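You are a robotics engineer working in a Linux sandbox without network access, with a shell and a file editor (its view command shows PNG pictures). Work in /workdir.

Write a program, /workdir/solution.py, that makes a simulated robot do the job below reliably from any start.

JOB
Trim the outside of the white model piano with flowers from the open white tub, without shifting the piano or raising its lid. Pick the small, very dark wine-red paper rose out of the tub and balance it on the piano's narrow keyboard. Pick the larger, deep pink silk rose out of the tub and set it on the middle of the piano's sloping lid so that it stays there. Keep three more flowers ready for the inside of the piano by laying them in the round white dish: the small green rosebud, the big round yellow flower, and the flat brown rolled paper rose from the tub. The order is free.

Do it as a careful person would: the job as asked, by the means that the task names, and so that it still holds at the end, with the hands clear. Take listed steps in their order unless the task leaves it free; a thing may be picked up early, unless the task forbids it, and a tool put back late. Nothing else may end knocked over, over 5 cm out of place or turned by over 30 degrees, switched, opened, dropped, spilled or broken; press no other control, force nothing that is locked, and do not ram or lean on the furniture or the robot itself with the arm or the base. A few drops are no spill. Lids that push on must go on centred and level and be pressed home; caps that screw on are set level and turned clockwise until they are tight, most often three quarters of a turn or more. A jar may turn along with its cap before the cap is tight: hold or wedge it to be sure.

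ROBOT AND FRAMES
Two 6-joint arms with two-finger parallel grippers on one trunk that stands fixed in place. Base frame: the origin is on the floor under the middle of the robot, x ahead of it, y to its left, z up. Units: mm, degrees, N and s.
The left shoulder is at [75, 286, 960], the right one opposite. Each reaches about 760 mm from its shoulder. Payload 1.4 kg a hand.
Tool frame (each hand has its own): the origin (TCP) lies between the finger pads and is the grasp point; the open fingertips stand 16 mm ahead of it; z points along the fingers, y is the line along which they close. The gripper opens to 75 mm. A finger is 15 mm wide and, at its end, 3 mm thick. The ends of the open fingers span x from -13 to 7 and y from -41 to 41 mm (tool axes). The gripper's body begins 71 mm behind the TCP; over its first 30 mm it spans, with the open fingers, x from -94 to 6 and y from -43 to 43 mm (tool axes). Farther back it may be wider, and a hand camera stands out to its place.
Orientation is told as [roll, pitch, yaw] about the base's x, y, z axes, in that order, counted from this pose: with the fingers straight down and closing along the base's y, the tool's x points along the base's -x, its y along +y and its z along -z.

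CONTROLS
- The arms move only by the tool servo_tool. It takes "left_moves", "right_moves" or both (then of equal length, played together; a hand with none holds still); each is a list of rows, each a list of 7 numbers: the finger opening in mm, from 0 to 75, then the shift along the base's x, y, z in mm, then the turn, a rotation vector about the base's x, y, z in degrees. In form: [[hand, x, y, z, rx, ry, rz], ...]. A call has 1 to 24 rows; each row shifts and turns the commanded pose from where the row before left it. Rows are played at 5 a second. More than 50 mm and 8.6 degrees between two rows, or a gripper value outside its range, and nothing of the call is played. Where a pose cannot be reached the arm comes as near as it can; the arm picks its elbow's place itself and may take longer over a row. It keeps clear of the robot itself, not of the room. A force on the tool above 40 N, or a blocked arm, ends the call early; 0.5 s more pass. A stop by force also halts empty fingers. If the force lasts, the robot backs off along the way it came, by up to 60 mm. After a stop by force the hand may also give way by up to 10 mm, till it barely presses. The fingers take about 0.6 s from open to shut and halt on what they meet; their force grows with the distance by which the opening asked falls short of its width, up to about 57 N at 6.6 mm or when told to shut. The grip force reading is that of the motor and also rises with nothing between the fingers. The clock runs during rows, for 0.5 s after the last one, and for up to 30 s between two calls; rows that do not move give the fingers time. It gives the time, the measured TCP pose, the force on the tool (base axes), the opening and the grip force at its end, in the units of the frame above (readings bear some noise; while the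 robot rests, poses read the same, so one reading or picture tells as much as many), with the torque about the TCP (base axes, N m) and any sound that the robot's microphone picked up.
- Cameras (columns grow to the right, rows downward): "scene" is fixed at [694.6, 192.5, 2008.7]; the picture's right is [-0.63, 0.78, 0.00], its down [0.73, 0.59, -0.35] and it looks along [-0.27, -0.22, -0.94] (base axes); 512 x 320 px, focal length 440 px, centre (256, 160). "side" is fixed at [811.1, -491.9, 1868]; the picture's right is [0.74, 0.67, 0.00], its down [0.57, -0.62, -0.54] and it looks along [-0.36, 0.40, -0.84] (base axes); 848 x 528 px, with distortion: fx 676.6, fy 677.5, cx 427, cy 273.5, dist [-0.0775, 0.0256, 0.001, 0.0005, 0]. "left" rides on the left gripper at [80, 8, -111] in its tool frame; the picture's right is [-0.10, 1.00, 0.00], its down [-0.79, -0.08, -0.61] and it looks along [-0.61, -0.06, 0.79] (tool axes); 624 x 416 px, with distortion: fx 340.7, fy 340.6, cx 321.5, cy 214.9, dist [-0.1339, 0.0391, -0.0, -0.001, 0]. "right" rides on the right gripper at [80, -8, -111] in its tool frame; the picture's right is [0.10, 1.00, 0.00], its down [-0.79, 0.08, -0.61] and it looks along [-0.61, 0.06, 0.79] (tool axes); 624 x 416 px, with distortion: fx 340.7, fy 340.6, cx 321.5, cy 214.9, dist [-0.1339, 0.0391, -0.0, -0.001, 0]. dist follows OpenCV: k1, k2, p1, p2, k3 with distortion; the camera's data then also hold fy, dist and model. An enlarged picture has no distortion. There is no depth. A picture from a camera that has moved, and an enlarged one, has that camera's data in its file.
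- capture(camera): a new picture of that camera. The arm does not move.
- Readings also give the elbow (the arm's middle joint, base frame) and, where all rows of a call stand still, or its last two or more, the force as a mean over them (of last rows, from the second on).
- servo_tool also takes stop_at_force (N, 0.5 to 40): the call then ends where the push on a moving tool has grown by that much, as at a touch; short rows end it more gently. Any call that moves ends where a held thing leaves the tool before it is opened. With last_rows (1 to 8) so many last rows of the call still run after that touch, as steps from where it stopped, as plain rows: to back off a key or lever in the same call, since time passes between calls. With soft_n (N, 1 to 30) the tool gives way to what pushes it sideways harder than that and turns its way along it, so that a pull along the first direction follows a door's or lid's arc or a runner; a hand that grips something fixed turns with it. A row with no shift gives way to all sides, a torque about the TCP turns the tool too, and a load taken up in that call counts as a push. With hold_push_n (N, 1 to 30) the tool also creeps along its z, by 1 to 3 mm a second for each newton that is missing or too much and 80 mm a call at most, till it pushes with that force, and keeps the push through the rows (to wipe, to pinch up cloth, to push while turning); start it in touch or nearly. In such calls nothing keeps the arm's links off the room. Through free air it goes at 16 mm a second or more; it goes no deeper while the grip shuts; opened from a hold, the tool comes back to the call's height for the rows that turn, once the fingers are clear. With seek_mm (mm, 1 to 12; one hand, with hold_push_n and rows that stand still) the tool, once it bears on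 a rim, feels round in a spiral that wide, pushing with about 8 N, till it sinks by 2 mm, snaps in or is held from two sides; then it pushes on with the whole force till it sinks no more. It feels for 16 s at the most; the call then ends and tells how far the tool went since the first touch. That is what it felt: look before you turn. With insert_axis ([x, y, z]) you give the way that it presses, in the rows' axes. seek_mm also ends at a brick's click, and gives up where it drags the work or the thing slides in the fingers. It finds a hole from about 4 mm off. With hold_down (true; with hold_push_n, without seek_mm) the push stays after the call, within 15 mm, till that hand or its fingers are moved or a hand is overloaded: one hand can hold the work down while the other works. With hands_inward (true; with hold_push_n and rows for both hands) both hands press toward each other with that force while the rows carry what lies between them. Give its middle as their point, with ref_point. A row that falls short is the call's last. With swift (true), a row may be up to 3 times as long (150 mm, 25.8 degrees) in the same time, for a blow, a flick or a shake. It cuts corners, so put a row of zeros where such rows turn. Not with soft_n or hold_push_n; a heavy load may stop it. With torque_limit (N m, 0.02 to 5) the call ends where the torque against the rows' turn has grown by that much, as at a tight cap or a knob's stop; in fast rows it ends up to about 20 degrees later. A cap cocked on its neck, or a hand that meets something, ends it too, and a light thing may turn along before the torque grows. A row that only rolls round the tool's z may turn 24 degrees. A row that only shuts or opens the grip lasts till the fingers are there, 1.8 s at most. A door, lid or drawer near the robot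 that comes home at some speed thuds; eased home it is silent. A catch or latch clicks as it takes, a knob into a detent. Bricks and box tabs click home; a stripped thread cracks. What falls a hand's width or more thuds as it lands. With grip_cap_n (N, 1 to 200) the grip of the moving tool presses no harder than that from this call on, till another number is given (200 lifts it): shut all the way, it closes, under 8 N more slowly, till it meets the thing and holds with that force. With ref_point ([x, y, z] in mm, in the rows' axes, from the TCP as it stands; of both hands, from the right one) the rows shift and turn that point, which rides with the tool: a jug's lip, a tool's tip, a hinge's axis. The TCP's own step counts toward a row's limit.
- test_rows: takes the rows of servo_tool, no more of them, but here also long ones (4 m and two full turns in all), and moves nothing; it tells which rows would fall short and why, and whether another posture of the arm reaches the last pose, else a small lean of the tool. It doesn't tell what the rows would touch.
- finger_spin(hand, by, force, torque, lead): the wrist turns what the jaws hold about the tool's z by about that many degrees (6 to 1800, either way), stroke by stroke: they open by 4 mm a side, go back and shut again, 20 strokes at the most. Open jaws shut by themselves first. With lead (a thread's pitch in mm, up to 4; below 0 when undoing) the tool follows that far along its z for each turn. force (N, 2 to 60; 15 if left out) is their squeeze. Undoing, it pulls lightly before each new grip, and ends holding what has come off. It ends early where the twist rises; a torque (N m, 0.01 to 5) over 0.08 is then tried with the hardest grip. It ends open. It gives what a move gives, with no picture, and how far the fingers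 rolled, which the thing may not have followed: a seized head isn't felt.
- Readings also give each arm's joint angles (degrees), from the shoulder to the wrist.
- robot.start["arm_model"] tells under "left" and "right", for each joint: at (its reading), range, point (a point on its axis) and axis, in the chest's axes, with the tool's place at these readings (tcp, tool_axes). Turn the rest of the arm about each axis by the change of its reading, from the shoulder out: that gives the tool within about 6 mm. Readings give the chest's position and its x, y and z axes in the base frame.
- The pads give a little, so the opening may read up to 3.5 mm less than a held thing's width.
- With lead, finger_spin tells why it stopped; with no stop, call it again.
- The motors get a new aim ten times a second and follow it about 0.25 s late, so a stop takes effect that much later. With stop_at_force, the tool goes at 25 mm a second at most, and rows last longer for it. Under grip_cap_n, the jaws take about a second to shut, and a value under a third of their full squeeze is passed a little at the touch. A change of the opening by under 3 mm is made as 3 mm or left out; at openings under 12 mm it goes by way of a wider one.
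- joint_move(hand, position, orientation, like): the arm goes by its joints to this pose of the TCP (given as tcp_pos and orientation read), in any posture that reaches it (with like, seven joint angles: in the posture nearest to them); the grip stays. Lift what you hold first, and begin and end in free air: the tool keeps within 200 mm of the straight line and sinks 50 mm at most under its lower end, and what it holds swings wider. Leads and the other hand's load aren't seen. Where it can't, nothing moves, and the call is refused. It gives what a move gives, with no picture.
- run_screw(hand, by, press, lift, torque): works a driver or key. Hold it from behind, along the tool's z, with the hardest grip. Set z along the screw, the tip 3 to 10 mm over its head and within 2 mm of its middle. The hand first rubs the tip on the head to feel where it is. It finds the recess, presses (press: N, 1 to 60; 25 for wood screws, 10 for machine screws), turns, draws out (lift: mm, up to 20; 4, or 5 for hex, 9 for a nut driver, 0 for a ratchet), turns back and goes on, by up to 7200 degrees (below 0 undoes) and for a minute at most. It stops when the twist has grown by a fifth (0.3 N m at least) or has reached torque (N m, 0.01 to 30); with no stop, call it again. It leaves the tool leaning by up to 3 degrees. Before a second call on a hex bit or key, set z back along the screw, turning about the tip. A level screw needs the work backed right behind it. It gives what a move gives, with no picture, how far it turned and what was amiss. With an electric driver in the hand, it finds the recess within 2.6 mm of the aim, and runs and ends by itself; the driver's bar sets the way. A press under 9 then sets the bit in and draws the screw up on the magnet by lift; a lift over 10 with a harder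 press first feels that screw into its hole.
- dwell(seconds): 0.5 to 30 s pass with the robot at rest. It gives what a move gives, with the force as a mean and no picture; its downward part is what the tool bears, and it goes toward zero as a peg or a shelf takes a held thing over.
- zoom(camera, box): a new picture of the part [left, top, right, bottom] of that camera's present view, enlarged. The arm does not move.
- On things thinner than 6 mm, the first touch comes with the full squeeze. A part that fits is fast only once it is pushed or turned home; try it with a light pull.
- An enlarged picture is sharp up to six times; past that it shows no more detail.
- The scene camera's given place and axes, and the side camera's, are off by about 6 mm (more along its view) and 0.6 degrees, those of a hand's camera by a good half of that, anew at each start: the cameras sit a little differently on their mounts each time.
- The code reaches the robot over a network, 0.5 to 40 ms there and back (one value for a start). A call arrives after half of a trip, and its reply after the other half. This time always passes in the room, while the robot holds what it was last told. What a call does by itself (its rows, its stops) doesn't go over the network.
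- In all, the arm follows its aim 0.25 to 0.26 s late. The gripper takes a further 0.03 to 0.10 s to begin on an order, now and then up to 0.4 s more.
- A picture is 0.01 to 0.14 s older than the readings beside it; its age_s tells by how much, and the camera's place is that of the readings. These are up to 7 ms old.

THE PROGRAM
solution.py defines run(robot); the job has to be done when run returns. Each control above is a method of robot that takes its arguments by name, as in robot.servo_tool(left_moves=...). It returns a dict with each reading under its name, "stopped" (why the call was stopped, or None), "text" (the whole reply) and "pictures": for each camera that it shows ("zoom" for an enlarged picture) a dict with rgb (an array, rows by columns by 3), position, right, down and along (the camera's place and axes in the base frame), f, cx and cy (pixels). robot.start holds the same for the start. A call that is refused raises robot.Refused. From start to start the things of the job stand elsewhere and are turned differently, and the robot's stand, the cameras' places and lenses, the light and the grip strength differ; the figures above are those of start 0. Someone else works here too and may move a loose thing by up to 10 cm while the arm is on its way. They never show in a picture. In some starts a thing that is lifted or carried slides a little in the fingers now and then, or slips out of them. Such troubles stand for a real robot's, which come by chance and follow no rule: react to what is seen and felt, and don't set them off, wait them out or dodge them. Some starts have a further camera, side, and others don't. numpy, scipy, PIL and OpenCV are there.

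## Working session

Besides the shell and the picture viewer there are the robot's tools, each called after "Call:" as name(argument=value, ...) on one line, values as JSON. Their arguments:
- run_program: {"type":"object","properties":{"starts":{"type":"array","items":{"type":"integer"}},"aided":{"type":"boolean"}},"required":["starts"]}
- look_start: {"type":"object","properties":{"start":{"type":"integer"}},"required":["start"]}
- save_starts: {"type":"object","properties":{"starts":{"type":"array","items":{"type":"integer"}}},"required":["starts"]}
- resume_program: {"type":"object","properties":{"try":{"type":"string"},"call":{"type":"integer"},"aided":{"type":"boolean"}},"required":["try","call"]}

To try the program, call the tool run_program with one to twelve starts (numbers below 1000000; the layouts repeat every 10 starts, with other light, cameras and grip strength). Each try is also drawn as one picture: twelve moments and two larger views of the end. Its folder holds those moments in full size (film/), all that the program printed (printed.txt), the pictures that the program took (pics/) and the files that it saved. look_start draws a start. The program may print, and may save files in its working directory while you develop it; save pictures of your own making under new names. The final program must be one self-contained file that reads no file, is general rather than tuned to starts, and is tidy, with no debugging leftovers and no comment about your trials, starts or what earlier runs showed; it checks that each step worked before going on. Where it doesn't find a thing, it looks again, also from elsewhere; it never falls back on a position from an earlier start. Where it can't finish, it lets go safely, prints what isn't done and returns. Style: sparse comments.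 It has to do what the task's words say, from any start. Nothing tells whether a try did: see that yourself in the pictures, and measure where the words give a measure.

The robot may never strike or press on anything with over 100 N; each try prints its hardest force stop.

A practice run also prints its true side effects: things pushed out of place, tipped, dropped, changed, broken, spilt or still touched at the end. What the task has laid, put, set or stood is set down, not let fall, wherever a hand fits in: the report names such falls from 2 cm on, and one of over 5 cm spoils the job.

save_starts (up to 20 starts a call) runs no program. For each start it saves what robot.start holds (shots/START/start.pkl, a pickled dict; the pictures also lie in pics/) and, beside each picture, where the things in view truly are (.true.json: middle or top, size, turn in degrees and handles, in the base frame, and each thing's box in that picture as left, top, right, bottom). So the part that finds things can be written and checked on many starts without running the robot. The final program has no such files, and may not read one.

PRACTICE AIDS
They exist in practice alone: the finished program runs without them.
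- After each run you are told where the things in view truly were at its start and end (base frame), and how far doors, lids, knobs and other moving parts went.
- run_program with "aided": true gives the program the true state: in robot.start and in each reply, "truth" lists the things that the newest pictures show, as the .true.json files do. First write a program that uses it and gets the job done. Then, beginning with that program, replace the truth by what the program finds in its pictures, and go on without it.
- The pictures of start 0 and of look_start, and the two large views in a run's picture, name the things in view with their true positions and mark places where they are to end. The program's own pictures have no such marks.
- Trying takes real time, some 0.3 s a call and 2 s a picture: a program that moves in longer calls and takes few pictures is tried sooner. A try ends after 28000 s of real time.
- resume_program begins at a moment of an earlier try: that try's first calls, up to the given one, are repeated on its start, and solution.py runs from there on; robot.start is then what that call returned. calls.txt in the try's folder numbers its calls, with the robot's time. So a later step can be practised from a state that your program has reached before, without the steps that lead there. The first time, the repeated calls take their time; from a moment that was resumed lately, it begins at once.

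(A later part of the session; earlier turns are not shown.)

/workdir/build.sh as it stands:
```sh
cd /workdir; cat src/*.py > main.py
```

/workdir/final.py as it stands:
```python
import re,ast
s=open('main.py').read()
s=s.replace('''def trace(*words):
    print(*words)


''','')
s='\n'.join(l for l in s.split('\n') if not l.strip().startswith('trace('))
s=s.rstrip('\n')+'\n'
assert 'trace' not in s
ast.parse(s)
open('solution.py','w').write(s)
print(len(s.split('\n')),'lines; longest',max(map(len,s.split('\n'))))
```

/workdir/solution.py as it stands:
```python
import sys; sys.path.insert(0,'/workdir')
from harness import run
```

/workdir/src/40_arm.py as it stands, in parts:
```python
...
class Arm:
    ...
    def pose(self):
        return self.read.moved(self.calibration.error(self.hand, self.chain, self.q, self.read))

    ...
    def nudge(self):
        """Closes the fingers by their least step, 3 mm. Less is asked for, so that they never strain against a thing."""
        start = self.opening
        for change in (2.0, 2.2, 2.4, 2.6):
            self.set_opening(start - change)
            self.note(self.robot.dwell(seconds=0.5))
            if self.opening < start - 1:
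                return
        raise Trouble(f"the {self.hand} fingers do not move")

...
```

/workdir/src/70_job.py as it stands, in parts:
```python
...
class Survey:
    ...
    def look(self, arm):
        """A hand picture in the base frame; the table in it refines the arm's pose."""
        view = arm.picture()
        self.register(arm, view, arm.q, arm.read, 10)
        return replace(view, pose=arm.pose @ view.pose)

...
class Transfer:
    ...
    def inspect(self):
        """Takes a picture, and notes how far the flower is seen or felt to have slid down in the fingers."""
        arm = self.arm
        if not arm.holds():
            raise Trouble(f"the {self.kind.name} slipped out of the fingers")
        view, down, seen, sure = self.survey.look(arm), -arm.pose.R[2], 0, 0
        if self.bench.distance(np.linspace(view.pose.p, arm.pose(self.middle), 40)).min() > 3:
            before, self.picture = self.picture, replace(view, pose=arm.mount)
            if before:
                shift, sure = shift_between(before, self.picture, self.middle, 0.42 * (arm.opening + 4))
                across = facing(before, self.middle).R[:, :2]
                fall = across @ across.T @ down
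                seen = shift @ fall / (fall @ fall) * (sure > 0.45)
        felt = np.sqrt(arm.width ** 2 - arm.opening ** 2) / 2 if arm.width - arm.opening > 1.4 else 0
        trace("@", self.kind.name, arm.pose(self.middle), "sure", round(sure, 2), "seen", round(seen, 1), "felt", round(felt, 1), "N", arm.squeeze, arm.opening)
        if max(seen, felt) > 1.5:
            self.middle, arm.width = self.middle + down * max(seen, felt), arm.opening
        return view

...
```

```bash
cd /workdir; cat src/20_chain.py src/30_calib.py src/60_plan.py
```

```text
class Chain:
    """Kinematics of one arm, in terms of its readings."""
    JOINTS = [0, 1, 3, 4, 5, 6]

    def __init__(self, start, hand):
        model = {k: np.array(v) for k, v in start["arm_model"][hand].items()}
        chest = Pose(np.array(start["chest position"]), np.array(start["chest axes"]).T)
        self.rest, self.limits = model["at"][self.JOINTS], model["range"][self.JOINTS]
        self.points = chest(model["point"][self.JOINTS])
        axes = model["axis"][self.JOINTS] @ chest.R.T
        self.axes = axes / norm(axes)[:, None]
        self.tool = chest @ Pose(model["tcp"], Rotation.from_matrix(model["tool_axes"].T).as_matrix())

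    def forward(self, q):
        """The tool's pose, its change per degree of each joint, and each joint's lever for gravity."""
        shift, rotation, axes, points = np.zeros(3), np.eye(3), [], []
        for axis, point, step in zip(self.axes, self.points, turn(self.axes * (q - self.rest)[:, None])):
            axes.append(rotation @ axis)
            points.append(rotation @ point + shift)
            rotation = rotation @ step
            shift = points[-1] - rotation @ point
        tool, axes, points = Pose(shift, rotation) @ self.tool, np.array(axes), np.array(points)
        jacobian = np.vstack([np.radians(np.cross(axes, tool.p - points)).T, axes.T])
        return tool, jacobian, np.cross(axes, points[-1] - points)[:, 2] / 300

    def solve(self, pose, q=None):
        """Joint angles for a pose, regardless of their limits; None if it is too far."""
        q = np.array(self.rest if q is None else q, float)
        for _ in range(25):
            tool, jacobian, _ = self.forward(q)
            miss = tool.step_to(pose)
            if norm(miss) < 0.02:
                return q
            step = np.linalg.solve(jacobian.T @ jacobian + 1e-4 * np.eye(6), jacobian.T @ miss)
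            q += step * min(1.0, 25 / np.abs(step).max())
            q[2] = max(q[2], 0.0)
        return None

    def leeway(self, q):
        return -np.inf if q is None else min((q - self.limits[:, 0]).min(), (self.limits[:, 1] - q).min())


def grain(image, valid):
    """The fine pattern of a top view, freed from light and shade."""
    weight = valid.astype(np.float32)
    level = np.log(image.astype(np.float32).mean(2) + 8) * weight
    fine, coarse = (blur(level, s) / (blur(weight, s) + 1e-6) for s in (1.0, 3.3))
    detail = (fine - coarse) * weight
    return detail / (np.sqrt(blur(detail ** 2, 4)) + 0.003)


class TableMap:
    """The table's grain as the scene camera shows it."""
    PATCH = 16

    def __init__(self, view, z):
        self.grid, self.z, self.view = Grid.over(*WORK_AREA, 0.6), z, view
        self.grain = grain(*view.top_view(self.grid, z))

    def window(self, points, margin=0):
        index = self.grid.index(points)
        low = np.clip(np.floor(index.min(0)) - margin, 0, self.grid.shape).astype(int)
        high = np.clip(np.ceil(index.max(0)) + margin, 0, self.grid.shape).astype(int)
        return np.s_[low[0]:high[0], low[1]:high[1]], Grid(self.grid.point(low), tuple(high - low), self.grid.cell)

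    def pairs(self, view, search):
        """Spots of the table where a view shows them, and where the map has them."""
        half, reach = self.PATCH, int(search / self.grid.cell)
        spots = view.hit(np.mgrid[0.03:0.98:26j, 0.04:0.8:17j].reshape(2, -1).T * view.size, self.z)
        index = np.unique(np.round(self.grid.index(spots[footprint(view, spots) < 2.8]) / 12) * 12, axis=0)
        index = index[((index > half + reach) & (index < np.array(self.grid.shape) - half - reach)).all(1)]
        pairs = []
        if len(index):
            window, part = self.window(self.grid.point(index), half + 2)
            image, valid = view.top_view(part, self.z)
            pattern = grain(image, valid)
        for i, j in index.astype(int):
            a, b = i - window[0].start, j - window[1].start
            patch = np.s_[a - half:a + half, b - half:b + half]
            if not valid[patch].all():
                continue
            around = self.grain[i - half - reach:i + half + reach, j - half - reach:j + half + reach]
            score = cv2.matchTemplate(around, pattern[patch], cv2.TM_CCOEFF_NORMED)
            _, best, _, (v, u) = cv2.minMaxLoc(score)
            if best > 0.42 and 0 < min(u, v) and max(u, v) < 2 * reach:
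                ridge = (score > 0.7 * best).sum() > 40
                fine = peak_offset(*score[u - 1:u + 2, v]), peak_offset(*score[u, v - 1:v + 2])
                if not ridge:
                    pairs.append([[i, j], [i + u - reach + fine[0], j + v - reach + fine[1]]])
        return lifted(self.grid.point(np.reshape(pairs, (-1, 2, 2))), self.z).swapaxes(0, 1)

    def match(self, view, search):
        """Pixels of a view and the scene camera's pixels of the same spots on the table."""
        for radius in (search, 3):
            seen, mapped = self.pairs(view, radius)
            if len(seen) < 10:
                return None
            _, agree = cv2.findHomography(seen[:, :2].copy(), mapped[:, :2].copy(), cv2.RANSAC, 0.6 + radius / 40)
            if agree is None or agree.sum() < 10:
                return None
            pixels, mapped = view.project(seen[agree.ravel() > 0]), mapped[agree.ravel() > 0]

            def misses(step):
                moved = replace(view, pose=view.pose.moved(step))
                return np.r_[(moved.hit(pixels, self.z) - mapped)[:, :2].ravel(), step / [30, 30, 30, 5, 5, 5]]

            fit = least_squares(misses, np.zeros(6), loss="soft_l1", f_scale=0.4)
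            view = replace(view, pose=view.pose.moved(fit.x))
        good = norm(fit.fun[:-6].reshape(-1, 2)) < 0.9
        return (pixels[good], self.view.project(mapped[good])) if good.sum() >= 10 else None


def footprint(view, points):
    """Length on the table that one pixel covers at these points."""
    return norm(points - view.pose.p) ** 2 / np.abs(view.pose.p[2] - points[..., 2]) / view.f


def peak_offset(before, peak, after):
    return 0.5 * (before - after) / np.minimum(before - 2 * peak + after, -1e-9)


class Calibration:
    """Kalman filter for the scene camera's error, the table's height and the errors of the arms.

    An arm's share: joint offsets, sag, its base's pose, the camera's twist, and passing play.
    """
    ROOM = np.array([7, 7, 10, 0.6, 0.6, 0.6, 40])
    ARM = np.array([0.4, 0.5, 0.5, 2.5, 2.5, 2.5, 0.4, 0.4, 1.2, 2.0, 2.0, 2.0, 0.2, 0.2,
                    0.35, 0.35, 0.35, 0.8, 0.8, 0.5, 0.12, 0.12, 0.15])

    def __init__(self, table):
        self.state = np.zeros(7 + 2 * len(self.ARM))
        self.cover = np.diag(np.r_[self.ROOM, self.ARM, self.ARM] ** 2)
        self.guess, self.last, self.free = table, {}, np.arange(7)

    @property
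    def table(self):
        return self.guess + self.state[6]

    def share(self, hand):
        return 7 + len(self.ARM) * HANDS.index(hand) + np.arange(len(self.ARM))

    def fading(self, hand, tool):
        step = self.last.get(hand, tool).step_to(tool)
        return np.exp(-(norm(step[:3]) + 3 * norm(step[3:])) / 150)

    def effects(self, chain, q):
        tool, jacobian, lever = chain.forward(q)
        base_tilt = np.vstack([np.radians(np.cross(np.eye(3)[:2], tool.p - chain.points[0])).T, np.eye(3, 2)])
        return np.hstack([jacobian, (jacobian * lever)[:, 1:4], np.eye(6, 3), base_tilt,
                          np.vstack([np.zeros((3, 3)), tool.R]), np.eye(6)])

    def error(self, hand, chain, q, tool):
        """The step from the tool's read pose to its true one."""
        share = self.state[self.share(hand)]
        share[-6:] *= self.fading(hand, tool)
        return self.effects(chain, q) @ share

    def scene(self, view):
        return replace(view, pose=view.pose.moved(self.state[:6]))

    def update(self, hand, chain, q, tool, view, scene_view, pixels, scene_pixels):
        """Takes in matched pixels; the view's pose is that of its camera in the tool's frame."""
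        play, keep = self.share(hand)[-6:], np.ones(len(self.state))
        keep[play] = self.fading(hand, tool)
        state, cover = self.state * keep, self.cover * np.outer(keep, keep)
        cover[play, play] += (1 - keep[play] ** 2 + 0.05) * self.ARM[-6:] ** 2
        link = np.zeros((13, len(state)))
        link[:6, self.share(hand)], link[6 + self.free, self.free] = self.effects(chain, q), 1
        link = link[:6 + len(self.free)]
        prior, scatter = link @ state, link @ cover @ link.T
        whiten = np.linalg.inv(np.linalg.cholesky(scatter))

        def misses(x):
            room = np.r_[x[6:], state[len(self.free):7]]
            seen = replace(view, pose=tool.moved(x[:6]) @ view.pose)
            spots = seen.hit(pixels, self.guess + room[6])
            mapped = replace(scene_view, pose=scene_view.pose.moved(room[:6])).hit(scene_pixels, self.guess + room[6])
            noise = 0.15 + 0.2 * footprint(seen, spots)
            return np.r_[whiten @ (x - prior), ((spots - mapped)[:, :2] / noise[:, None]).ravel()]

        fit = least_squares(misses, prior, method="lm")
        if np.sqrt(np.mean(fit.fun[len(prior):] ** 2)) > 1.5 or norm(fit.fun[:len(prior)]) > 9:
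            return False
        gain = cover @ link.T @ np.linalg.inv(scatter)
        self.state = state + gain @ (fit.x - prior)
        self.cover = cover - gain @ (scatter - np.linalg.inv(fit.jac.T @ fit.jac)) @ gain.T
        self.last[hand] = tool
        return True

    def fix_room(self):
        """From here on the scene camera and the table define the frame."""
        room = self.cover[:, :7]
        self.cover = self.cover - room @ np.linalg.solve(room[:7], room.T)
        self.free = np.arange(0)


def mount_error(views):
    """How far a hand camera sits from its told place, judged by the outline of the open fingers."""
    view, image = views[0], blur(np.mean([v.rgb.mean(2) for v in views], 0), 0.8)
    edge = spread([[5, 45.2, -8], [5, 40.8, 16], [5, 38.1, 16], [-6, 37.7, 15], [-28, 38.2, -10]], 1.0)

    def score(shifts):
        shifts = (shifts @ view.pose.R.T)[:, None]
        return np.mean([np.tanh(-side * contrast(image, view.project(edge * [1, side, 1] - shifts), 1.0) / 25)
                        for side in (-1, 1)], axis=(0, 2))

    shift, fit = best_of(score, [0, 0, 0], [12, 12, 15], [1, 1, 3])
    if fit < 0.6:
        raise Trouble("a hand camera does not show its fingers")
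    return view.pose.R @ shift


@lru_cache
def hand_shape(hand, opening):
    """Points on the gripper in the tool's frame, and the share of the usual margin that each can do without."""
    points = []
    for z in (16, 12, 7, 1, -6, -14, -22, -30, -38, -46, -54):
        front = np.interp(z, [-54, -48, -38, -27, 16], [-96, -73, -53, -43, -5])
        thickness = np.interp(z, [-54, -35, -10, 16], [19, 16, 7.5, 3])
        points += [(x, side * (opening / 2 + t), z) for x in np.linspace(front, 6.5, int((6.5 - front) / 9) + 2)
                   for side in (-1, 1) for t in (0, thickness)]
    points += [(x, y, z) for x in (-96, -62, -28, 7) for y in np.linspace(-44, 44, 7) for z in (-56, -78, -101)]
    middle = 8 if hand == "left" else -8
    camera = spread([(-15, -117), (71, -117), (88.5, -104), (101, -123), (84, -138)], 9.0)
    points += [(x, middle + y, z) for x, z in camera for y in (-15, 0, 15)]
    points = np.array(points, float)
    return points, np.interp(points[:, 2], [-10, 12], [0, 4])


@dataclass
class Site:
    """Where a flower is to stand: its foot's pose, on what, and the side from which it comes in."""
    foot: Pose
    cost: float = 0.0
    thing: object = None
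    away: np.ndarray = field(default_factory=lambda: np.zeros(3))


@dataclass
class Hold:
    """A way to have the hand at a flower; middle is the flower's middle in the tool's frame."""
    cost: float
    pose: Pose
    lean: tuple
    opening: int
    middle: np.ndarray
    width: float
    site: Site
    rise: float = HOVER

    @property
    def hover(self):
        return self.pose.shifted(UP * self.rise + self.site.away * 10)


@dataclass
class Plan:
    """A transfer of one flower, with the corners of the way to it and of the way with it."""
    arm: Arm
    flower: Flower
    grasp: Hold
    setting: Hold
    approach: list = None
    carry: list = None

    @property
    def cost(self):
        tilt, roll = self.grasp.lean
        return self.grasp.cost + self.setting.cost + 0.05 * tilt + 0.1 * abs(roll)


def cheapest_first(options):
    return sorted(options, key=lambda option: option.cost)


class Planner:
    MARGIN = 3.5
    LEANS = [(tilt, roll) for tilt in range(0, 46, 5) for roll in (0, -6, 6, -12, 12)]

    def __init__(self, bench):
        self.bench = bench

    def room(self, arm, poses, opening, kind=None):
        points, spare = hand_shape(arm.hand, round(opening))
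        return (self.bench.distance(np.array([pose(points) for pose in poses]), kind) + spare).min(1)

    def holds(self, arm, flower, lean, middle, site):
        """The best hold for each heading that has room."""
        kind, (x, y, _), found = flower.kind, flower.middle - arm.chain.points[0], []
        slant = kind.height * abs(np.sin(np.radians(lean[1])))
        # A flower on its side is held across its bloom, which is its long way.
        width_cost = -0.4 if kind in self.bench.upset else 0.15
        for swing in range(-60, 61, 10):
            axes = attitude(np.degrees(np.arctan2(y, x)) + swing, *lean)
            width, options = 2 * flower.half_width(axes[:, 1]), []
            axes = site.foot.R @ axes
            pose = Pose(flower.middle - axes @ middle, axes)
            base_cost = site.cost + 0.02 * abs(swing) + width_cost * (width - 2 * kind.radius)
            for gap, gap_cost in ((7.5, 0), (4, 2)):
                opening = int(min(width + 2 * gap + slant, FULL_OPENING))
                room = self.room(arm, [pose.shifted(UP * 2 * bool(site.thing))], opening, kind)[0]
                if room > self.MARGIN:
                    cost = base_cost + gap_cost + 40 * np.exp(-room / 2.5)
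                    options.append(Hold(cost, pose, lean, opening, middle, width, site))
                if room > 7:
                    break
            found += cheapest_first(options)[:1]
        return found

    def in_sight(self, arm, flower, hold):
        """The hold, begun from high enough for the hand's camera to see the whole flower."""
        eye = hold.pose(arm.mount.p)
        for rise in np.arange(HOVER, 90, 6):
            if self.bench.shows(eye + UP * rise, flower):
                return replace(hold, rise=rise, cost=hold.cost + 0.04 * (rise - HOVER))
        return replace(hold, cost=hold.cost + 3)

    def best_in_reach(self, arm, holds):
        found = []
        for hold in cheapest_first(holds):
            if all(hold.cost < other.cost for other in found) and arm.reaches(hold.pose) and arm.reaches(hold.hover, 2):
                found.append(replace(hold, cost=hold.cost + 0.12 * max(0, 60 - arm.joints(hold.pose)[2])))
        return cheapest_first(found)[0] if found else None

    def transfer(self, arm, flower, sites):
        """The best plan by which this arm takes a flower and sets it down, as it stood, at one of the sites."""
        kind, plans = flower.kind, []
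        origin = Site(self.bench.footing(flower.middle - UP * kind.height / 2))
        deepest = kind.bite + 2 * (kind in self.bench.upset)
        for lean, shortfall in product(self.LEANS, (0, 2, 4) if kind in self.bench.upset else (0, 2)):
            middle = np.array([0.5, 0, 16 - deepest + shortfall])
            grasps = self.holds(arm, flower, lean, middle, replace(origin, cost=1.5 * shortfall))
            grasp = self.best_in_reach(arm, [self.in_sight(arm, flower, hold) for hold in grasps])
            if grasp is None:
                continue
            settings = []
            for site in sites:
                placed_flower = Flower(kind, site.foot(UP * kind.height / 2), np.eye(2) * (grasp.width / 2) ** 2)
                settings += self.holds(arm, placed_flower, lean, middle, site)
            setting = self.best_in_reach(arm, settings)
            if setting:
                plans.append(Plan(arm, flower, grasp, setting))
        for plan in cheapest_first(plans):
            grasp, setting = plan.grasp, plan.setting
            plan.approach = self.route(arm, arm.pose, grasp.hover, grasp.opening)
            plan.carry = self.carry(arm, kind, grasp, setting)
            if plan.approach and plan.carry and arm.admits([*plan.approach, grasp.hover, grasp.pose.shifted(-8 * UP),
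                                                            *plan.carry, setting.hover, setting.pose.shifted(-8 * UP)]):
                return plan
        return None

    def carry(self, arm, kind, grasp, setting):
        """From the tub to the piano the way leads over open table, not over the gap between the two."""
        start, goal, load = grasp.pose, setting.hover, (grasp.width, kind, grasp.middle)
        if setting.site.thing is PIANO and TUB.side(self.bench.places[TUB].local(start.p)) < 0:
            front = Pose(self.bench.places[PIANO]([40, -115, 80]), start.moved(start.step_to(goal) / 2).R)
            first = self.route(arm, start, front, *load)
            second = self.route(arm, front, goal, *load, margin=8 if kind == WINE else 14)
            if first and second:
                return first + second
        return self.route(arm, start, goal, *load)

    def route(self, arm, start, goal, opening, kind=None, load=None, insist=False, margin=14):
        """The corners of a low way up, over and down; load is a held flower's middle in the tool's frame."""

        def room(poses):
            space = self.room(arm, poses, opening, kind)
            if load is not None:
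                space = np.minimum(space, self.bench.distance(np.array([p(load) for p in poses]), kind) - kind.radius)
            return space.min()

        def raised(pose, z):
            outward = np.cross(pose.p - arm.chain.points[0], UP)
            for lean in range(0, 25, 6):
                corner = Pose(lifted(pose.p, max(z, pose.p[2])), turn(outward / norm(outward) * lean) @ pose.R)
                if arm.reaches(corner):
                    return corner
            return None

        def early_descent(over):
            """A flower is brought down as soon as the way is free, so that it cannot fall far."""
            for corner in over:
                low = Pose(lifted(corner.p, goal.p[2]), corner.R)
                way = between(corner, low, 10) + between(low, goal, 10)
                if room(way) > min(margin, room([goal]) - 0.5) and all(arm.reaches(pose, 1.5) for pose in way[::4]):
                    return [corner, low]
            return over[-1:]

        best = (-np.inf, None)
        for z in np.arange(50, 240, 10) + self.bench.table:
            up, down = raised(start, z), raised(goal, z)
            if up is None or down is None:
                continue
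            over, legs = [up, *between(up, down, 10)], between(start, up, 10) + between(down, goal, 10)
            slack = min(room(over) - margin, room(legs) - min(room([start, goal]), 6) + 0.5)
            if slack > (best[0] if insist else 0) and all(arm.reaches(pose, 1.5) for pose in over[::4]):
                if slack > 0:
                    return [up, *early_descent(over)] if load is not None and z > goal.p[2] + 10 else [up, down]
                best = (slack, [up, down])
        return best[1]
```

```bash
cd /workdir; python - <<'E'
p='src/70_job.py'
s=open(p).read()
s=s.replace("view, down, seen, sure = self.survey.look(arm), -arm.pose.R[2], 0, 0","view, down, seen = self.survey.look(arm), -arm.pose.R[2], 0")
s=s.replace('''arm.pose(self.middle), "sure", round(sure, 2), "seen"''','''arm.pose(self.middle), "seen"''')
open(p,'w').write(s)
p='src/40_arm.py'
s=open(p).read()
s=s.replace('"""Closes the fingers by their least step, 3 mm. Less is asked for, so that they never strain against a thing."""','"""Closes the fingers by their least step, 3 mm; less is asked for, so that they never strain."""')
open(p,'w').write(s)
E
echo "{}" > inject.txt; sh build.sh && python final.py && cp solution.py sol_v4.py; awk 'length>120{print FILENAME": "FNR}' solution.py; grep -n "print(" solution.py; python -m pyflakes solution.py 2>&1 | head; grep -n "open(\|truth\|pickle" solution.py
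```

```text
1482 lines; longest 120
262:        index = np.unique(np.round(self.grid.index(spots[footprint(view, spots) < 2.8]) / 12) * 12, axis=0)
305:def footprint(view, points):
371:            noise = 0.15 + 0.2 * footprint(seen, spots)
1468:                print(f"{trouble}; looking again")
1477:        print(f"stopped: {trouble}")
1481:    print(f"not in place: {', '.join(undone)}" if undone else "all five flowers are in place")
python3.13: No module named pyflakes
```

Call:
run_program(starts=[130,131,132,133,134,135,136,137,138,139])

```text
start 130: the program ran to its end; ended at 412 s after 326 calls; force stops 0; side effects: none; picture: runs/148_start130/film.png
truly, at the start (base frame, mm): wine-red paper rose middle [584.0, -74.0, 775.0], turned -90.0 degrees; piano keyboard top [483.0, 47.0, 821.0], turned -60.0 degrees; pink silk rose middle [510.0, -100.0, 778.0], turned -90.0 degrees; piano lid top top [592.0, 135.0, 873.0], turned -60.0 degrees; green rosebud middle [377.0, 18.0, 773.0], turned -36.0 degrees; trinket dish middle [329.0, -153.0, 772.0], turned -173.0 degrees; yellow ranunculus middle [309.0, 85.0, 775.0], turned -179.0 degrees; rolled paper rose middle [584.0, -127.0, 771.0], turned -90.0 degrees; tall support block middle [520.0, 68.0, 853.0], turned -60.0 degrees; black tub lid middle [380.0, 260.0, 762.0], turned -90.0 degrees; piano lid middle [564.0, 113.0, 873.0], turned to 11.9 degrees (shut 12.0, open 96.0); model piano middle [570.0, 100.0, 808.0], turned -60.0 degrees; flower tub middle [530.0, -100.0, 789.0], turned -90.0 degrees; tall support block middle [625.0, 129.0, 853.0], turned -60.0 degrees; glass mixing mat middle [613.0, 318.0, 762.0], turned -90.0 degrees
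truly, at the end (base frame, mm): wine-red paper rose middle [479.0, 46.0, 834.0], turned -112.0 degrees; piano keyboard top [483.0, 47.0, 821.0], turned -60.0 degrees; pink silk rose middle [583.0, 137.0, 887.0], turned -96.0 degrees; piano lid top top [592.0, 135.0, 873.0], turned -60.0 degrees; green rosebud middle [310.0, -144.0, 781.0], turned -109.0 degrees; trinket dish middle [329.0, -153.0, 772.0], turned -173.0 degrees; yellow ranunculus middle [347.0, -150.0, 783.0], turned 143.0 degrees; rolled paper rose middle [323.0, -174.0, 776.0], turned 15.0 degrees; wooden plaque middle [350.0, 600.0, 766.0], turned -90.0 degrees; black tub lid middle [380.0, 260.0, 762.0], turned -90.0 degrees; wooden craft stick middle [350.0, 700.0, 761.0], turned -90.0 degrees; sanding block middle [350.0, 800.0, 776.0], turned -90.0 degrees
truly, parts that move: piano lid turns from 12 (shut) to 96 (open) degrees: 11.9 at the start, 11.9 to 11.9 on the way, 11.9 at the end
all five flowers are in place

start 131: the program ran to its end; ended at 406 s after 306 calls; force stops 0; side effects: none; picture: runs/148_start131/film.png
truly, at the start (base frame, mm): wine-red paper rose middle [534.0, -74.0, 775.0], turned -90.0 degrees; piano keyboard top [433.0, 47.0, 821.0], turned -60.0 degrees; pink silk rose middle [460.0, -100.0, 778.0], turned -90.0 degrees; piano lid top top [542.0, 135.0, 873.0], turned -60.0 degrees; green rosebud middle [316.0, -2.0, 773.0], turned 45.0 degrees; trinket dish middle [280.0, -111.0, 772.0], turned -118.0 degrees; yellow ranunculus middle [304.0, 116.0, 775.0], turned 32.0 degrees; rolled paper rose middle [534.0, -127.0, 771.0], turned -90.0 degrees; tall support block middle [470.0, 68.0, 853.0], turned -60.0 degrees; flower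 tub middle [480.0, -100.0, 789.0], turned -90.0 degrees; piano lid middle [514.0, 113.0, 873.0], turned to 11.9 degrees (shut 12.0, open 96.0); black tub lid middle [330.0, 260.0, 762.0], turned -90.0 degrees; model piano middle [520.0, 100.0, 808.0], turned -60.0 degrees; tall support block middle [575.0, 129.0, 853.0], turned -60.0 degrees
truly, at the end (base frame, mm): wine-red paper rose middle [430.0, 45.0, 834.0], turned -109.0 degrees; piano keyboard top [433.0, 47.0, 821.0], turned -60.0 degrees; pink silk rose middle [536.0, 134.0, 887.0], turned -63.0 degrees; piano lid top top [542.0, 135.0, 873.0], turned -60.0 degrees; green rosebud middle [258.0, -106.0, 781.0], turned -20.0 degrees; trinket dish middle [280.0, -112.0, 772.0], turned -118.0 degrees; yellow ranunculus middle [292.0, -103.0, 783.0], turned 1.0 degrees; rolled paper rose middle [278.0, -132.0, 776.0], turned -91.0 degrees; wooden plaque middle [300.0, 600.0, 766.0], turned -90.0 degrees; black tub lid middle [330.0, 260.0, 762.0], turned -90.0 degrees; wooden craft stick middle [300.0, 700.0, 761.0], turned -90.0 degrees; low spacer block middle [563.0, 451.0, 768.0], turned -97.0 degrees; sanding block middle [300.0, 800.0, 776.0], turned -90.0 degrees; glass mixing mat middle [563.0, 318.0, 762.0], turned -90.0 degrees
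truly, parts that move: piano lid turns from 12 (shut) to 96 (open) degrees: 11.9 at the start, 11.8 to 11.9 on the way, 11.9 at the end
all five flowers are in place

start 132: the program ran to its end; ended at 532 s after 406 calls; force stops 0; side effects: none; picture: runs/148_start132/film.png
truly, at the start (base frame, mm): wine-red paper rose middle [584.0, -74.0, 775.0], turned -90.0 degrees; piano keyboard top [483.0, 47.0, 821.0], turned -60.0 degrees; pink silk rose middle [510.0, -100.0, 778.0], turned -90.0 degrees; piano lid top top [592.0, 135.0, 873.0], turned -60.0 degrees; green rosebud middle [385.0, -13.0, 773.0], turned 98.0 degrees; trinket dish middle [334.0, -121.0, 772.0], turned -123.0 degrees; yellow ranunculus middle [355.0, 51.0, 775.0], turned 101.0 degrees; rolled paper rose middle [584.0, -127.0, 771.0], turned -90.0 degrees; tall support block middle [520.0, 68.0, 853.0], turned -60.0 degrees; black tub lid middle [380.0, 260.0, 762.0], turned -90.0 degrees; piano lid middle [564.0, 113.0, 873.0], turned to 11.9 degrees (shut 12.0, open 96.0); model piano middle [570.0, 100.0, 808.0], turned -60.0 degrees; flower tub middle [530.0, -100.0, 789.0], turned -90.0 degrees; tall support block middle [625.0, 129.0, 853.0], turned -60.0 degrees; glass mixing mat middle [613.0, 318.0, 762.0], turned -90.0 degrees
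truly, at the end (base frame, mm): wine-red paper rose middle [480.0, 46.0, 834.0], turned -114.0 degrees; piano keyboard top [483.0, 47.0, 821.0], turned -60.0 degrees; pink silk rose middle [584.0, 134.0, 887.0], turned 176.0 degrees; piano lid top top [592.0, 135.0, 873.0], turned -60.0 degrees; green rosebud middle [312.0, -111.0, 781.0], turned 33.0 degrees; trinket dish middle [332.0, -121.0, 772.0], turned -123.0 degrees; yellow ranunculus middle [349.0, -114.0, 783.0], turned 35.0 degrees; rolled paper rose middle [327.0, -142.0, 776.0], turned -8.0 degrees; wooden plaque middle [350.0, 600.0, 766.0], turned -90.0 degrees; black tub lid middle [380.0, 260.0, 762.0], turned -90.0 degrees; wooden craft stick middle [350.0, 700.0, 761.0], turned -90.0 degrees; sanding block middle [350.0, 800.0, 776.0], turned -90.0 degrees; low spacer block middle [613.0, 451.0, 768.0], turned -97.0 degrees
truly, parts that move: piano lid turns from 12 (shut) to 96 (open) degrees: 11.9 at the start, 11.9 to 11.9 on the way, 11.9 at the end
the left arm was stopped in row 8 (left hand): the held thing left the tool; the commanded pose is now the measured one; looking again
the left arm was stopped in row 6 (left hand): the held thing left the tool; the commanded pose is now the measured one; looking again
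all five flowers are in place

start 133: the program ran to its end; ended at 430 s after 346 calls; force stops 0; side effects: none; picture: runs/148_start133/film.png
truly, at the start (base frame, mm): wine-red paper rose middle [584.0, -74.0, 775.0], turned -90.0 degrees; piano keyboard top [483.0, 47.0, 821.0], turned -60.0 degrees; pink silk rose middle [510.0, -100.0, 778.0], turned -90.0 degrees; piano lid top top [592.0, 135.0, 873.0], turned -60.0 degrees; green rosebud middle [382.0, 13.0, 773.0], turned 127.0 degrees; trinket dish middle [359.0, -128.0, 772.0], turned 2.0 degrees; yellow ranunculus middle [354.0, 131.0, 775.0], turned 149.0 degrees; rolled paper rose middle [584.0, -127.0, 771.0], turned -90.0 degrees; tall support block middle [520.0, 68.0, 853.0], turned -60.0 degrees; flower tub middle [530.0, -100.0, 789.0], turned -90.0 degrees; black tub lid middle [380.0, 260.0, 762.0], turned -90.0 degrees; piano lid middle [564.0, 113.0, 873.0], turned to 11.9 degrees (shut 12.0, open 96.0); model piano middle [570.0, 100.0, 808.0], turned -60.0 degrees; tall support block middle [625.0, 129.0, 853.0], turned -60.0 degrees
truly, at the end (base frame, mm): wine-red paper rose middle [481.0, 46.0, 833.0], turned -117.0 degrees; piano keyboard top [483.0, 47.0, 821.0], turned -60.0 degrees; pink silk rose middle [584.0, 135.0, 887.0], turned -45.0 degrees; piano lid top top [592.0, 135.0, 873.0], turned -60.0 degrees; green rosebud middle [345.0, -117.0, 781.0], turned 54.0 degrees; trinket dish middle [362.0, -127.0, 772.0], turned -2.0 degrees; yellow ranunculus middle [380.0, -126.0, 783.0], turned 98.0 degrees; rolled paper rose middle [353.0, -149.0, 776.0], turned -16.0 degrees; wooden plaque middle [350.0, 600.0, 766.0], turned -90.0 degrees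; black tub lid middle [380.0, 260.0, 762.0], turned -90.0 degrees; wooden craft stick middle [350.0, 700.0, 761.0], turned -90.0 degrees; sanding block middle [350.0, 800.0, 776.0], turned -90.0 degrees; low spacer block middle [613.0, 451.0, 768.0], turned -97.0 degrees
truly, parts that move: piano lid turns from 12 (shut) to 96 (open) degrees: 11.9 at the start, 11.9 to 11.9 on the way, 11.9 at the end
all five flowers are in place

start 134: the program ran to its end; ended at 401 s after 329 calls; force stops 0; side effects: none; picture: runs/148_start134/film.png
truly, at the start (base frame, mm): wine-red paper rose middle [584.0, -74.0, 775.0], turned -90.0 degrees; piano keyboard top [483.0, 47.0, 821.0], turned -60.0 degrees; pink silk rose middle [510.0, -100.0, 778.0], turned -90.0 degrees; piano lid top top [592.0, 135.0, 873.0], turned -60.0 degrees; green rosebud middle [384.0, 1.0, 773.0], turned -168.0 degrees; trinket dish middle [359.0, -110.0, 772.0], turned 179.0 degrees; yellow ranunculus middle [387.0, 122.0, 775.0], turned 103.0 degrees; rolled paper rose middle [584.0, -127.0, 771.0], turned -90.0 degrees; tall support block middle [520.0, 68.0, 853.0], turned -60.0 degrees; flower tub middle [530.0, -100.0, 789.0], turned -90.0 degrees; black tub lid middle [380.0, 260.0, 762.0], turned -90.0 degrees; piano lid middle [564.0, 113.0, 873.0], turned to 11.9 degrees (shut 12.0, open 96.0); model piano middle [570.0, 100.0, 808.0], turned -60.0 degrees; tall support block middle [625.0, 129.0, 853.0], turned -60.0 degrees
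truly, at the end (base frame, mm): wine-red paper rose middle [481.0, 45.0, 834.0], turned -118.0 degrees; piano keyboard top [483.0, 47.0, 821.0], turned -60.0 degrees; pink silk rose middle [584.0, 134.0, 887.0], turned -90.0 degrees; piano lid top top [592.0, 135.0, 873.0], turned -60.0 degrees; green rosebud middle [334.0, -105.0, 781.0], turned 130.0 degrees; trinket dish middle [356.0, -111.0, 772.0], turned 179.0 degrees; yellow ranunculus middle [369.0, -107.0, 783.0], turned 118.0 degrees; rolled paper rose middle [351.0, -133.0, 776.0], turned -18.0 degrees; wooden plaque middle [350.0, 600.0, 766.0], turned -90.0 degrees; black tub lid middle [380.0, 260.0, 762.0], turned -90.0 degrees; wooden craft stick middle [350.0, 700.0, 761.0], turned -90.0 degrees; sanding block middle [350.0, 800.0, 776.0], turned -90.0 degrees; low spacer block middle [613.0, 451.0, 768.0], turned -97.0 degrees
truly, parts that move: piano lid turns from 12 (shut) to 96 (open) degrees: 11.9 at the start, 11.9 to 11.9 on the way, 11.9 at the end
all five flowers are in place

start 135: the program ran to its end; ended at 427 s after 334 calls; force stops 0; side effects: none; picture: runs/148_start135/film.png
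truly, at the start (base frame, mm): wine-red paper rose middle [584.0, -24.0, 775.0], turned -90.0 degrees; piano keyboard top [483.0, 97.0, 821.0], turned -60.0 degrees; pink silk rose middle [510.0, -50.0, 778.0], turned -90.0 degrees; piano lid top top [592.0, 185.0, 873.0], turned -60.0 degrees; green rosebud middle [383.0, 61.0, 773.0], turned 60.0 degrees; trinket dish middle [324.0, -99.0, 772.0], turned -73.0 degrees; yellow ranunculus middle [299.0, 61.0, 775.0], turned -12.0 degrees; rolled paper rose middle [584.0, -77.0, 771.0], turned -90.0 degrees; tall support block middle [520.0, 118.0, 853.0], turned -60.0 degrees; piano lid middle [564.0, 163.0, 873.0], turned to 11.9 degrees (shut 12.0, open 96.0); black tub lid middle [380.0, 310.0, 762.0], turned -90.0 degrees; model piano middle [570.0, 150.0, 808.0], turned -60.0 degrees; flower tub middle [530.0, -50.0, 789.0], turned -90.0 degrees; tall support block middle [625.0, 179.0, 853.0], turned -60.0 degrees
truly, at the end (base frame, mm): wine-red paper rose middle [479.0, 96.0, 834.0], turned -111.0 degrees; piano keyboard top [482.0, 97.0, 821.0], turned -60.0 degrees; pink silk rose middle [584.0, 183.0, 887.0], turned -67.0 degrees; piano lid top top [591.0, 185.0, 873.0], turned -60.0 degrees; green rosebud middle [300.0, -95.0, 781.0], turned -8.0 degrees; trinket dish middle [323.0, -101.0, 772.0], turned -74.0 degrees; yellow ranunculus middle [336.0, -93.0, 783.0], turned -43.0 degrees; rolled paper rose middle [317.0, -125.0, 776.0], turned 1.0 degrees; black tub lid middle [380.0, 310.0, 762.0], turned -90.0 degrees; wooden plaque middle [350.0, 650.0, 766.0], turned -90.0 degrees; wooden craft stick middle [350.0, 750.0, 761.0], turned -90.0 degrees
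truly, parts that move: piano lid turns from 12 (shut) to 96 (open) degrees: 11.9 at the start, 11.9 to 11.9 on the way, 11.9 at the end
all five flowers are in place

start 136: the program ran to its end; ended at 411 s after 325 calls; force stops 0; side effects: none; picture: runs/148_start136/film.png
truly, at the start (base frame, mm): wine-red paper rose middle [584.0, -74.0, 775.0], turned -90.0 degrees; piano keyboard top [483.0, 47.0, 821.0], turned -60.0 degrees; pink silk rose middle [510.0, -100.0, 778.0], turned -90.0 degrees; piano lid top top [592.0, 135.0, 873.0], turned -60.0 degrees; green rosebud middle [364.0, 4.0, 773.0], turned -172.0 degrees; trinket dish middle [317.0, -99.0, 772.0], turned 79.0 degrees; yellow ranunculus middle [325.0, 89.0, 775.0], turned -108.0 degrees; rolled paper rose middle [584.0, -127.0, 771.0], turned -90.0 degrees; tall support block middle [520.0, 68.0, 853.0], turned -60.0 degrees; black tub lid middle [380.0, 260.0, 762.0], turned -90.0 degrees; piano lid middle [564.0, 113.0, 873.0], turned to 11.9 degrees (shut 12.0, open 96.0); model piano middle [570.0, 100.0, 808.0], turned -60.0 degrees; flower tub middle [530.0, -100.0, 789.0], turned -90.0 degrees; tall support block middle [625.0, 129.0, 853.0], turned -60.0 degrees; glass mixing mat middle [613.0, 318.0, 762.0], turned -90.0 degrees
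truly, at the end (base frame, mm): wine-red paper rose middle [480.0, 45.0, 834.0], turned -111.0 degrees; piano keyboard top [483.0, 47.0, 821.0], turned -60.0 degrees; pink silk rose middle [585.0, 132.0, 888.0], turned -65.0 degrees; piano lid top top [592.0, 135.0, 873.0], turned -60.0 degrees; green rosebud middle [295.0, -94.0, 781.0], turned 125.0 degrees; trinket dish middle [317.0, -99.0, 772.0], turned 79.0 degrees; yellow ranunculus middle [331.0, -87.0, 783.0], turned -126.0 degrees; rolled paper rose middle [313.0, -118.0, 776.0], turned -2.0 degrees; wooden plaque middle [350.0, 600.0, 766.0], turned -90.0 degrees; black tub lid middle [380.0, 260.0, 762.0], turned -90.0 degrees; wooden craft stick middle [350.0, 700.0, 761.0], turned -90.0 degrees; sanding block middle [350.0, 800.0, 776.0], turned -90.0 degrees; low spacer block middle [613.0, 451.0, 768.0], turned -97.0 degrees
truly, parts that move: piano lid turns from 12 (shut) to 96 (open) degrees: 11.9 at the start, 11.9 to 11.9 on the way, 11.9 at the end
all five flowers are in place

start 137: the program ran to its end; ended at 409 s after 339 calls; force stops 0; side effects: none; picture: runs/148_start137/film.png
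truly, at the start (base frame, mm): wine-red paper rose middle [584.0, -24.0, 775.0], turned -90.0 degrees; piano keyboard top [483.0, 97.0, 821.0], turned -60.0 degrees; pink silk rose middle [510.0, -50.0, 778.0], turned -90.0 degrees; piano lid top top [592.0, 185.0, 873.0], turned -60.0 degrees; green rosebud middle [394.0, 92.0, 773.0], turned -12.0 degrees; trinket dish middle [337.0, -88.0, 772.0], turned 72.0 degrees; yellow ranunculus middle [334.0, 27.0, 775.0], turned -157.0 degrees; rolled paper rose middle [584.0, -77.0, 771.0], turned -90.0 degrees; tall support block middle [520.0, 118.0, 853.0], turned -60.0 degrees; flower tub middle [530.0, -50.0, 789.0], turned -90.0 degrees; piano lid middle [564.0, 163.0, 873.0], turned to 11.9 degrees (shut 12.0, open 96.0); black tub lid middle [380.0, 310.0, 762.0], turned -90.0 degrees; model piano middle [570.0, 150.0, 808.0], turned -60.0 degrees; tall support block middle [625.0, 179.0, 853.0], turned -60.0 degrees
truly, at the end (base frame, mm): wine-red paper rose middle [479.0, 96.0, 834.0], turned -106.0 degrees; piano keyboard top [483.0, 97.0, 821.0], turned -60.0 degrees; pink silk rose middle [584.0, 183.0, 887.0], turned -79.0 degrees; piano lid top top [592.0, 185.0, 873.0], turned -60.0 degrees; green rosebud middle [316.0, -81.0, 781.0], turned -89.0 degrees; trinket dish middle [337.0, -88.0, 772.0], turned 73.0 degrees; yellow ranunculus middle [352.0, -80.0, 783.0], turned -180.0 degrees; rolled paper rose middle [333.0, -108.0, 776.0], turned -5.0 degrees; black tub lid middle [380.0, 310.0, 762.0], turned -90.0 degrees; wooden plaque middle [350.0, 650.0, 766.0], turned -90.0 degrees; wooden craft stick middle [350.0, 750.0, 761.0], turned -90.0 degrees
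truly, parts that move: piano lid turns from 12 (shut) to 96 (open) degrees: 11.9 at the start, 11.9 to 11.9 on the way, 11.9 at the end
all five flowers are in place

start 138: the program ran to its end; ended at 438 s after 349 calls; force stops 0; side effects: none; picture: runs/148_start138/film.png
truly, at the start (base frame, mm): wine-red paper rose middle [584.0, -74.0, 775.0], turned -90.0 degrees; piano keyboard top [483.0, 47.0, 821.0], turned -60.0 degrees; pink silk rose middle [510.0, -100.0, 778.0], turned -90.0 degrees; piano lid top top [592.0, 135.0, 873.0], turned -60.0 degrees; green rosebud middle [375.0, -30.0, 773.0], turned -69.0 degrees; trinket dish middle [354.0, -141.0, 772.0], turned 93.0 degrees; yellow ranunculus middle [336.0, 127.0, 775.0], turned 81.0 degrees; rolled paper rose middle [584.0, -127.0, 771.0], turned -90.0 degrees; tall support block middle [520.0, 68.0, 853.0], turned -60.0 degrees; black tub lid middle [380.0, 260.0, 762.0], turned -90.0 degrees; piano lid middle [564.0, 113.0, 873.0], turned to 11.9 degrees (shut 12.0, open 96.0); model piano middle [570.0, 100.0, 808.0], turned -60.0 degrees; tall support block middle [625.0, 129.0, 853.0], turned -60.0 degrees; flower tub middle [530.0, -100.0, 789.0], turned -90.0 degrees; glass mixing mat middle [613.0, 318.0, 762.0], turned -90.0 degrees
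truly, at the end (base frame, mm): wine-red paper rose middle [480.0, 45.0, 834.0], turned -111.0 degrees; piano keyboard top [483.0, 47.0, 821.0], turned -60.0 degrees; pink silk rose middle [584.0, 134.0, 887.0], turned -103.0 degrees; piano lid top top [592.0, 135.0, 873.0], turned -60.0 degrees; green rosebud middle [337.0, -133.0, 781.0], turned -138.0 degrees; trinket dish middle [355.0, -141.0, 772.0], turned 93.0 degrees; yellow ranunculus middle [371.0, -139.0, 783.0], turned 40.0 degrees; rolled paper rose middle [349.0, -164.0, 776.0], turned -23.0 degrees; black tub lid middle [380.0, 260.0, 762.0], turned -90.0 degrees; low spacer block middle [613.0, 451.0, 768.0], turned -97.0 degrees
truly, parts that move: piano lid turns from 12 (shut) to 96 (open) degrees: 11.9 at the start, 11.9 to 11.9 on the way, 11.9 at the end
the pink silk rose is no longer where it was; looking again
all five flowers are in place

start 139: the program ran to its end; ended at 425 s after 348 calls; force stops 0; side effects: none; picture: runs/148_start139/film.png
truly, at the start (base frame, mm): wine-red paper rose middle [584.0, -124.0, 775.0], turned -90.0 degrees; piano keyboard top [483.0, -3.0, 821.0], turned -60.0 degrees; pink silk rose middle [510.0, -150.0, 778.0], turned -90.0 degrees; piano lid top top [592.0, 85.0, 873.0], turned -60.0 degrees; green rosebud middle [392.0, -55.0, 773.0], turned -53.0 degrees; trinket dish middle [319.0, -156.0, 772.0], turned -170.0 degrees; yellow ranunculus middle [306.0, 37.0, 775.0], turned 39.0 degrees; rolled paper rose middle [584.0, -177.0, 771.0], turned -90.0 degrees; tall support block middle [520.0, 18.0, 853.0], turned -60.0 degrees; black tub lid middle [380.0, 210.0, 762.0], turned -90.0 degrees; piano lid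 middle [564.0, 63.0, 873.0], turned to 11.9 degrees (shut 12.0, open 96.0); model piano middle [570.0, 50.0, 808.0], turned -60.0 degrees; tall support block middle [625.0, 79.0, 853.0], turned -60.0 degrees; flower tub middle [530.0, -150.0, 789.0], turned -90.0 degrees
truly, at the end (base frame, mm): wine-red paper rose middle [472.0, 11.0, 834.0], turned -118.0 degrees; piano keyboard top [483.0, -3.0, 821.0], turned -60.0 degrees; pink silk rose middle [580.0, 84.0, 887.0], turned -97.0 degrees; piano lid top top [592.0, 85.0, 873.0], turned -60.0 degrees; green rosebud middle [300.0, -151.0, 781.0], turned -110.0 degrees; trinket dish middle [322.0, -155.0, 772.0], turned -162.0 degrees; yellow ranunculus middle [334.0, -149.0, 783.0], turned 8.0 degrees; rolled paper rose middle [315.0, -178.0, 776.0], turned -13.0 degrees; wooden plaque middle [350.0, 550.0, 766.0], turned -90.0 degrees; wooden craft stick middle [350.0, 650.0, 761.0], turned -90.0 degrees; black tub lid middle [380.0, 210.0, 762.0], turned -90.0 degrees; sanding block middle [350.0, 750.0, 776.0], turned -90.0 degrees; low spacer block middle [613.0, 401.0, 768.0], turned -97.0 degrees
truly, parts that move: piano lid turns from 12 (shut) to 96 (open) degrees: 11.9 at the start, 11.9 to 11.9 on the way, 11.9 at the end
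all five flowers are in place
```

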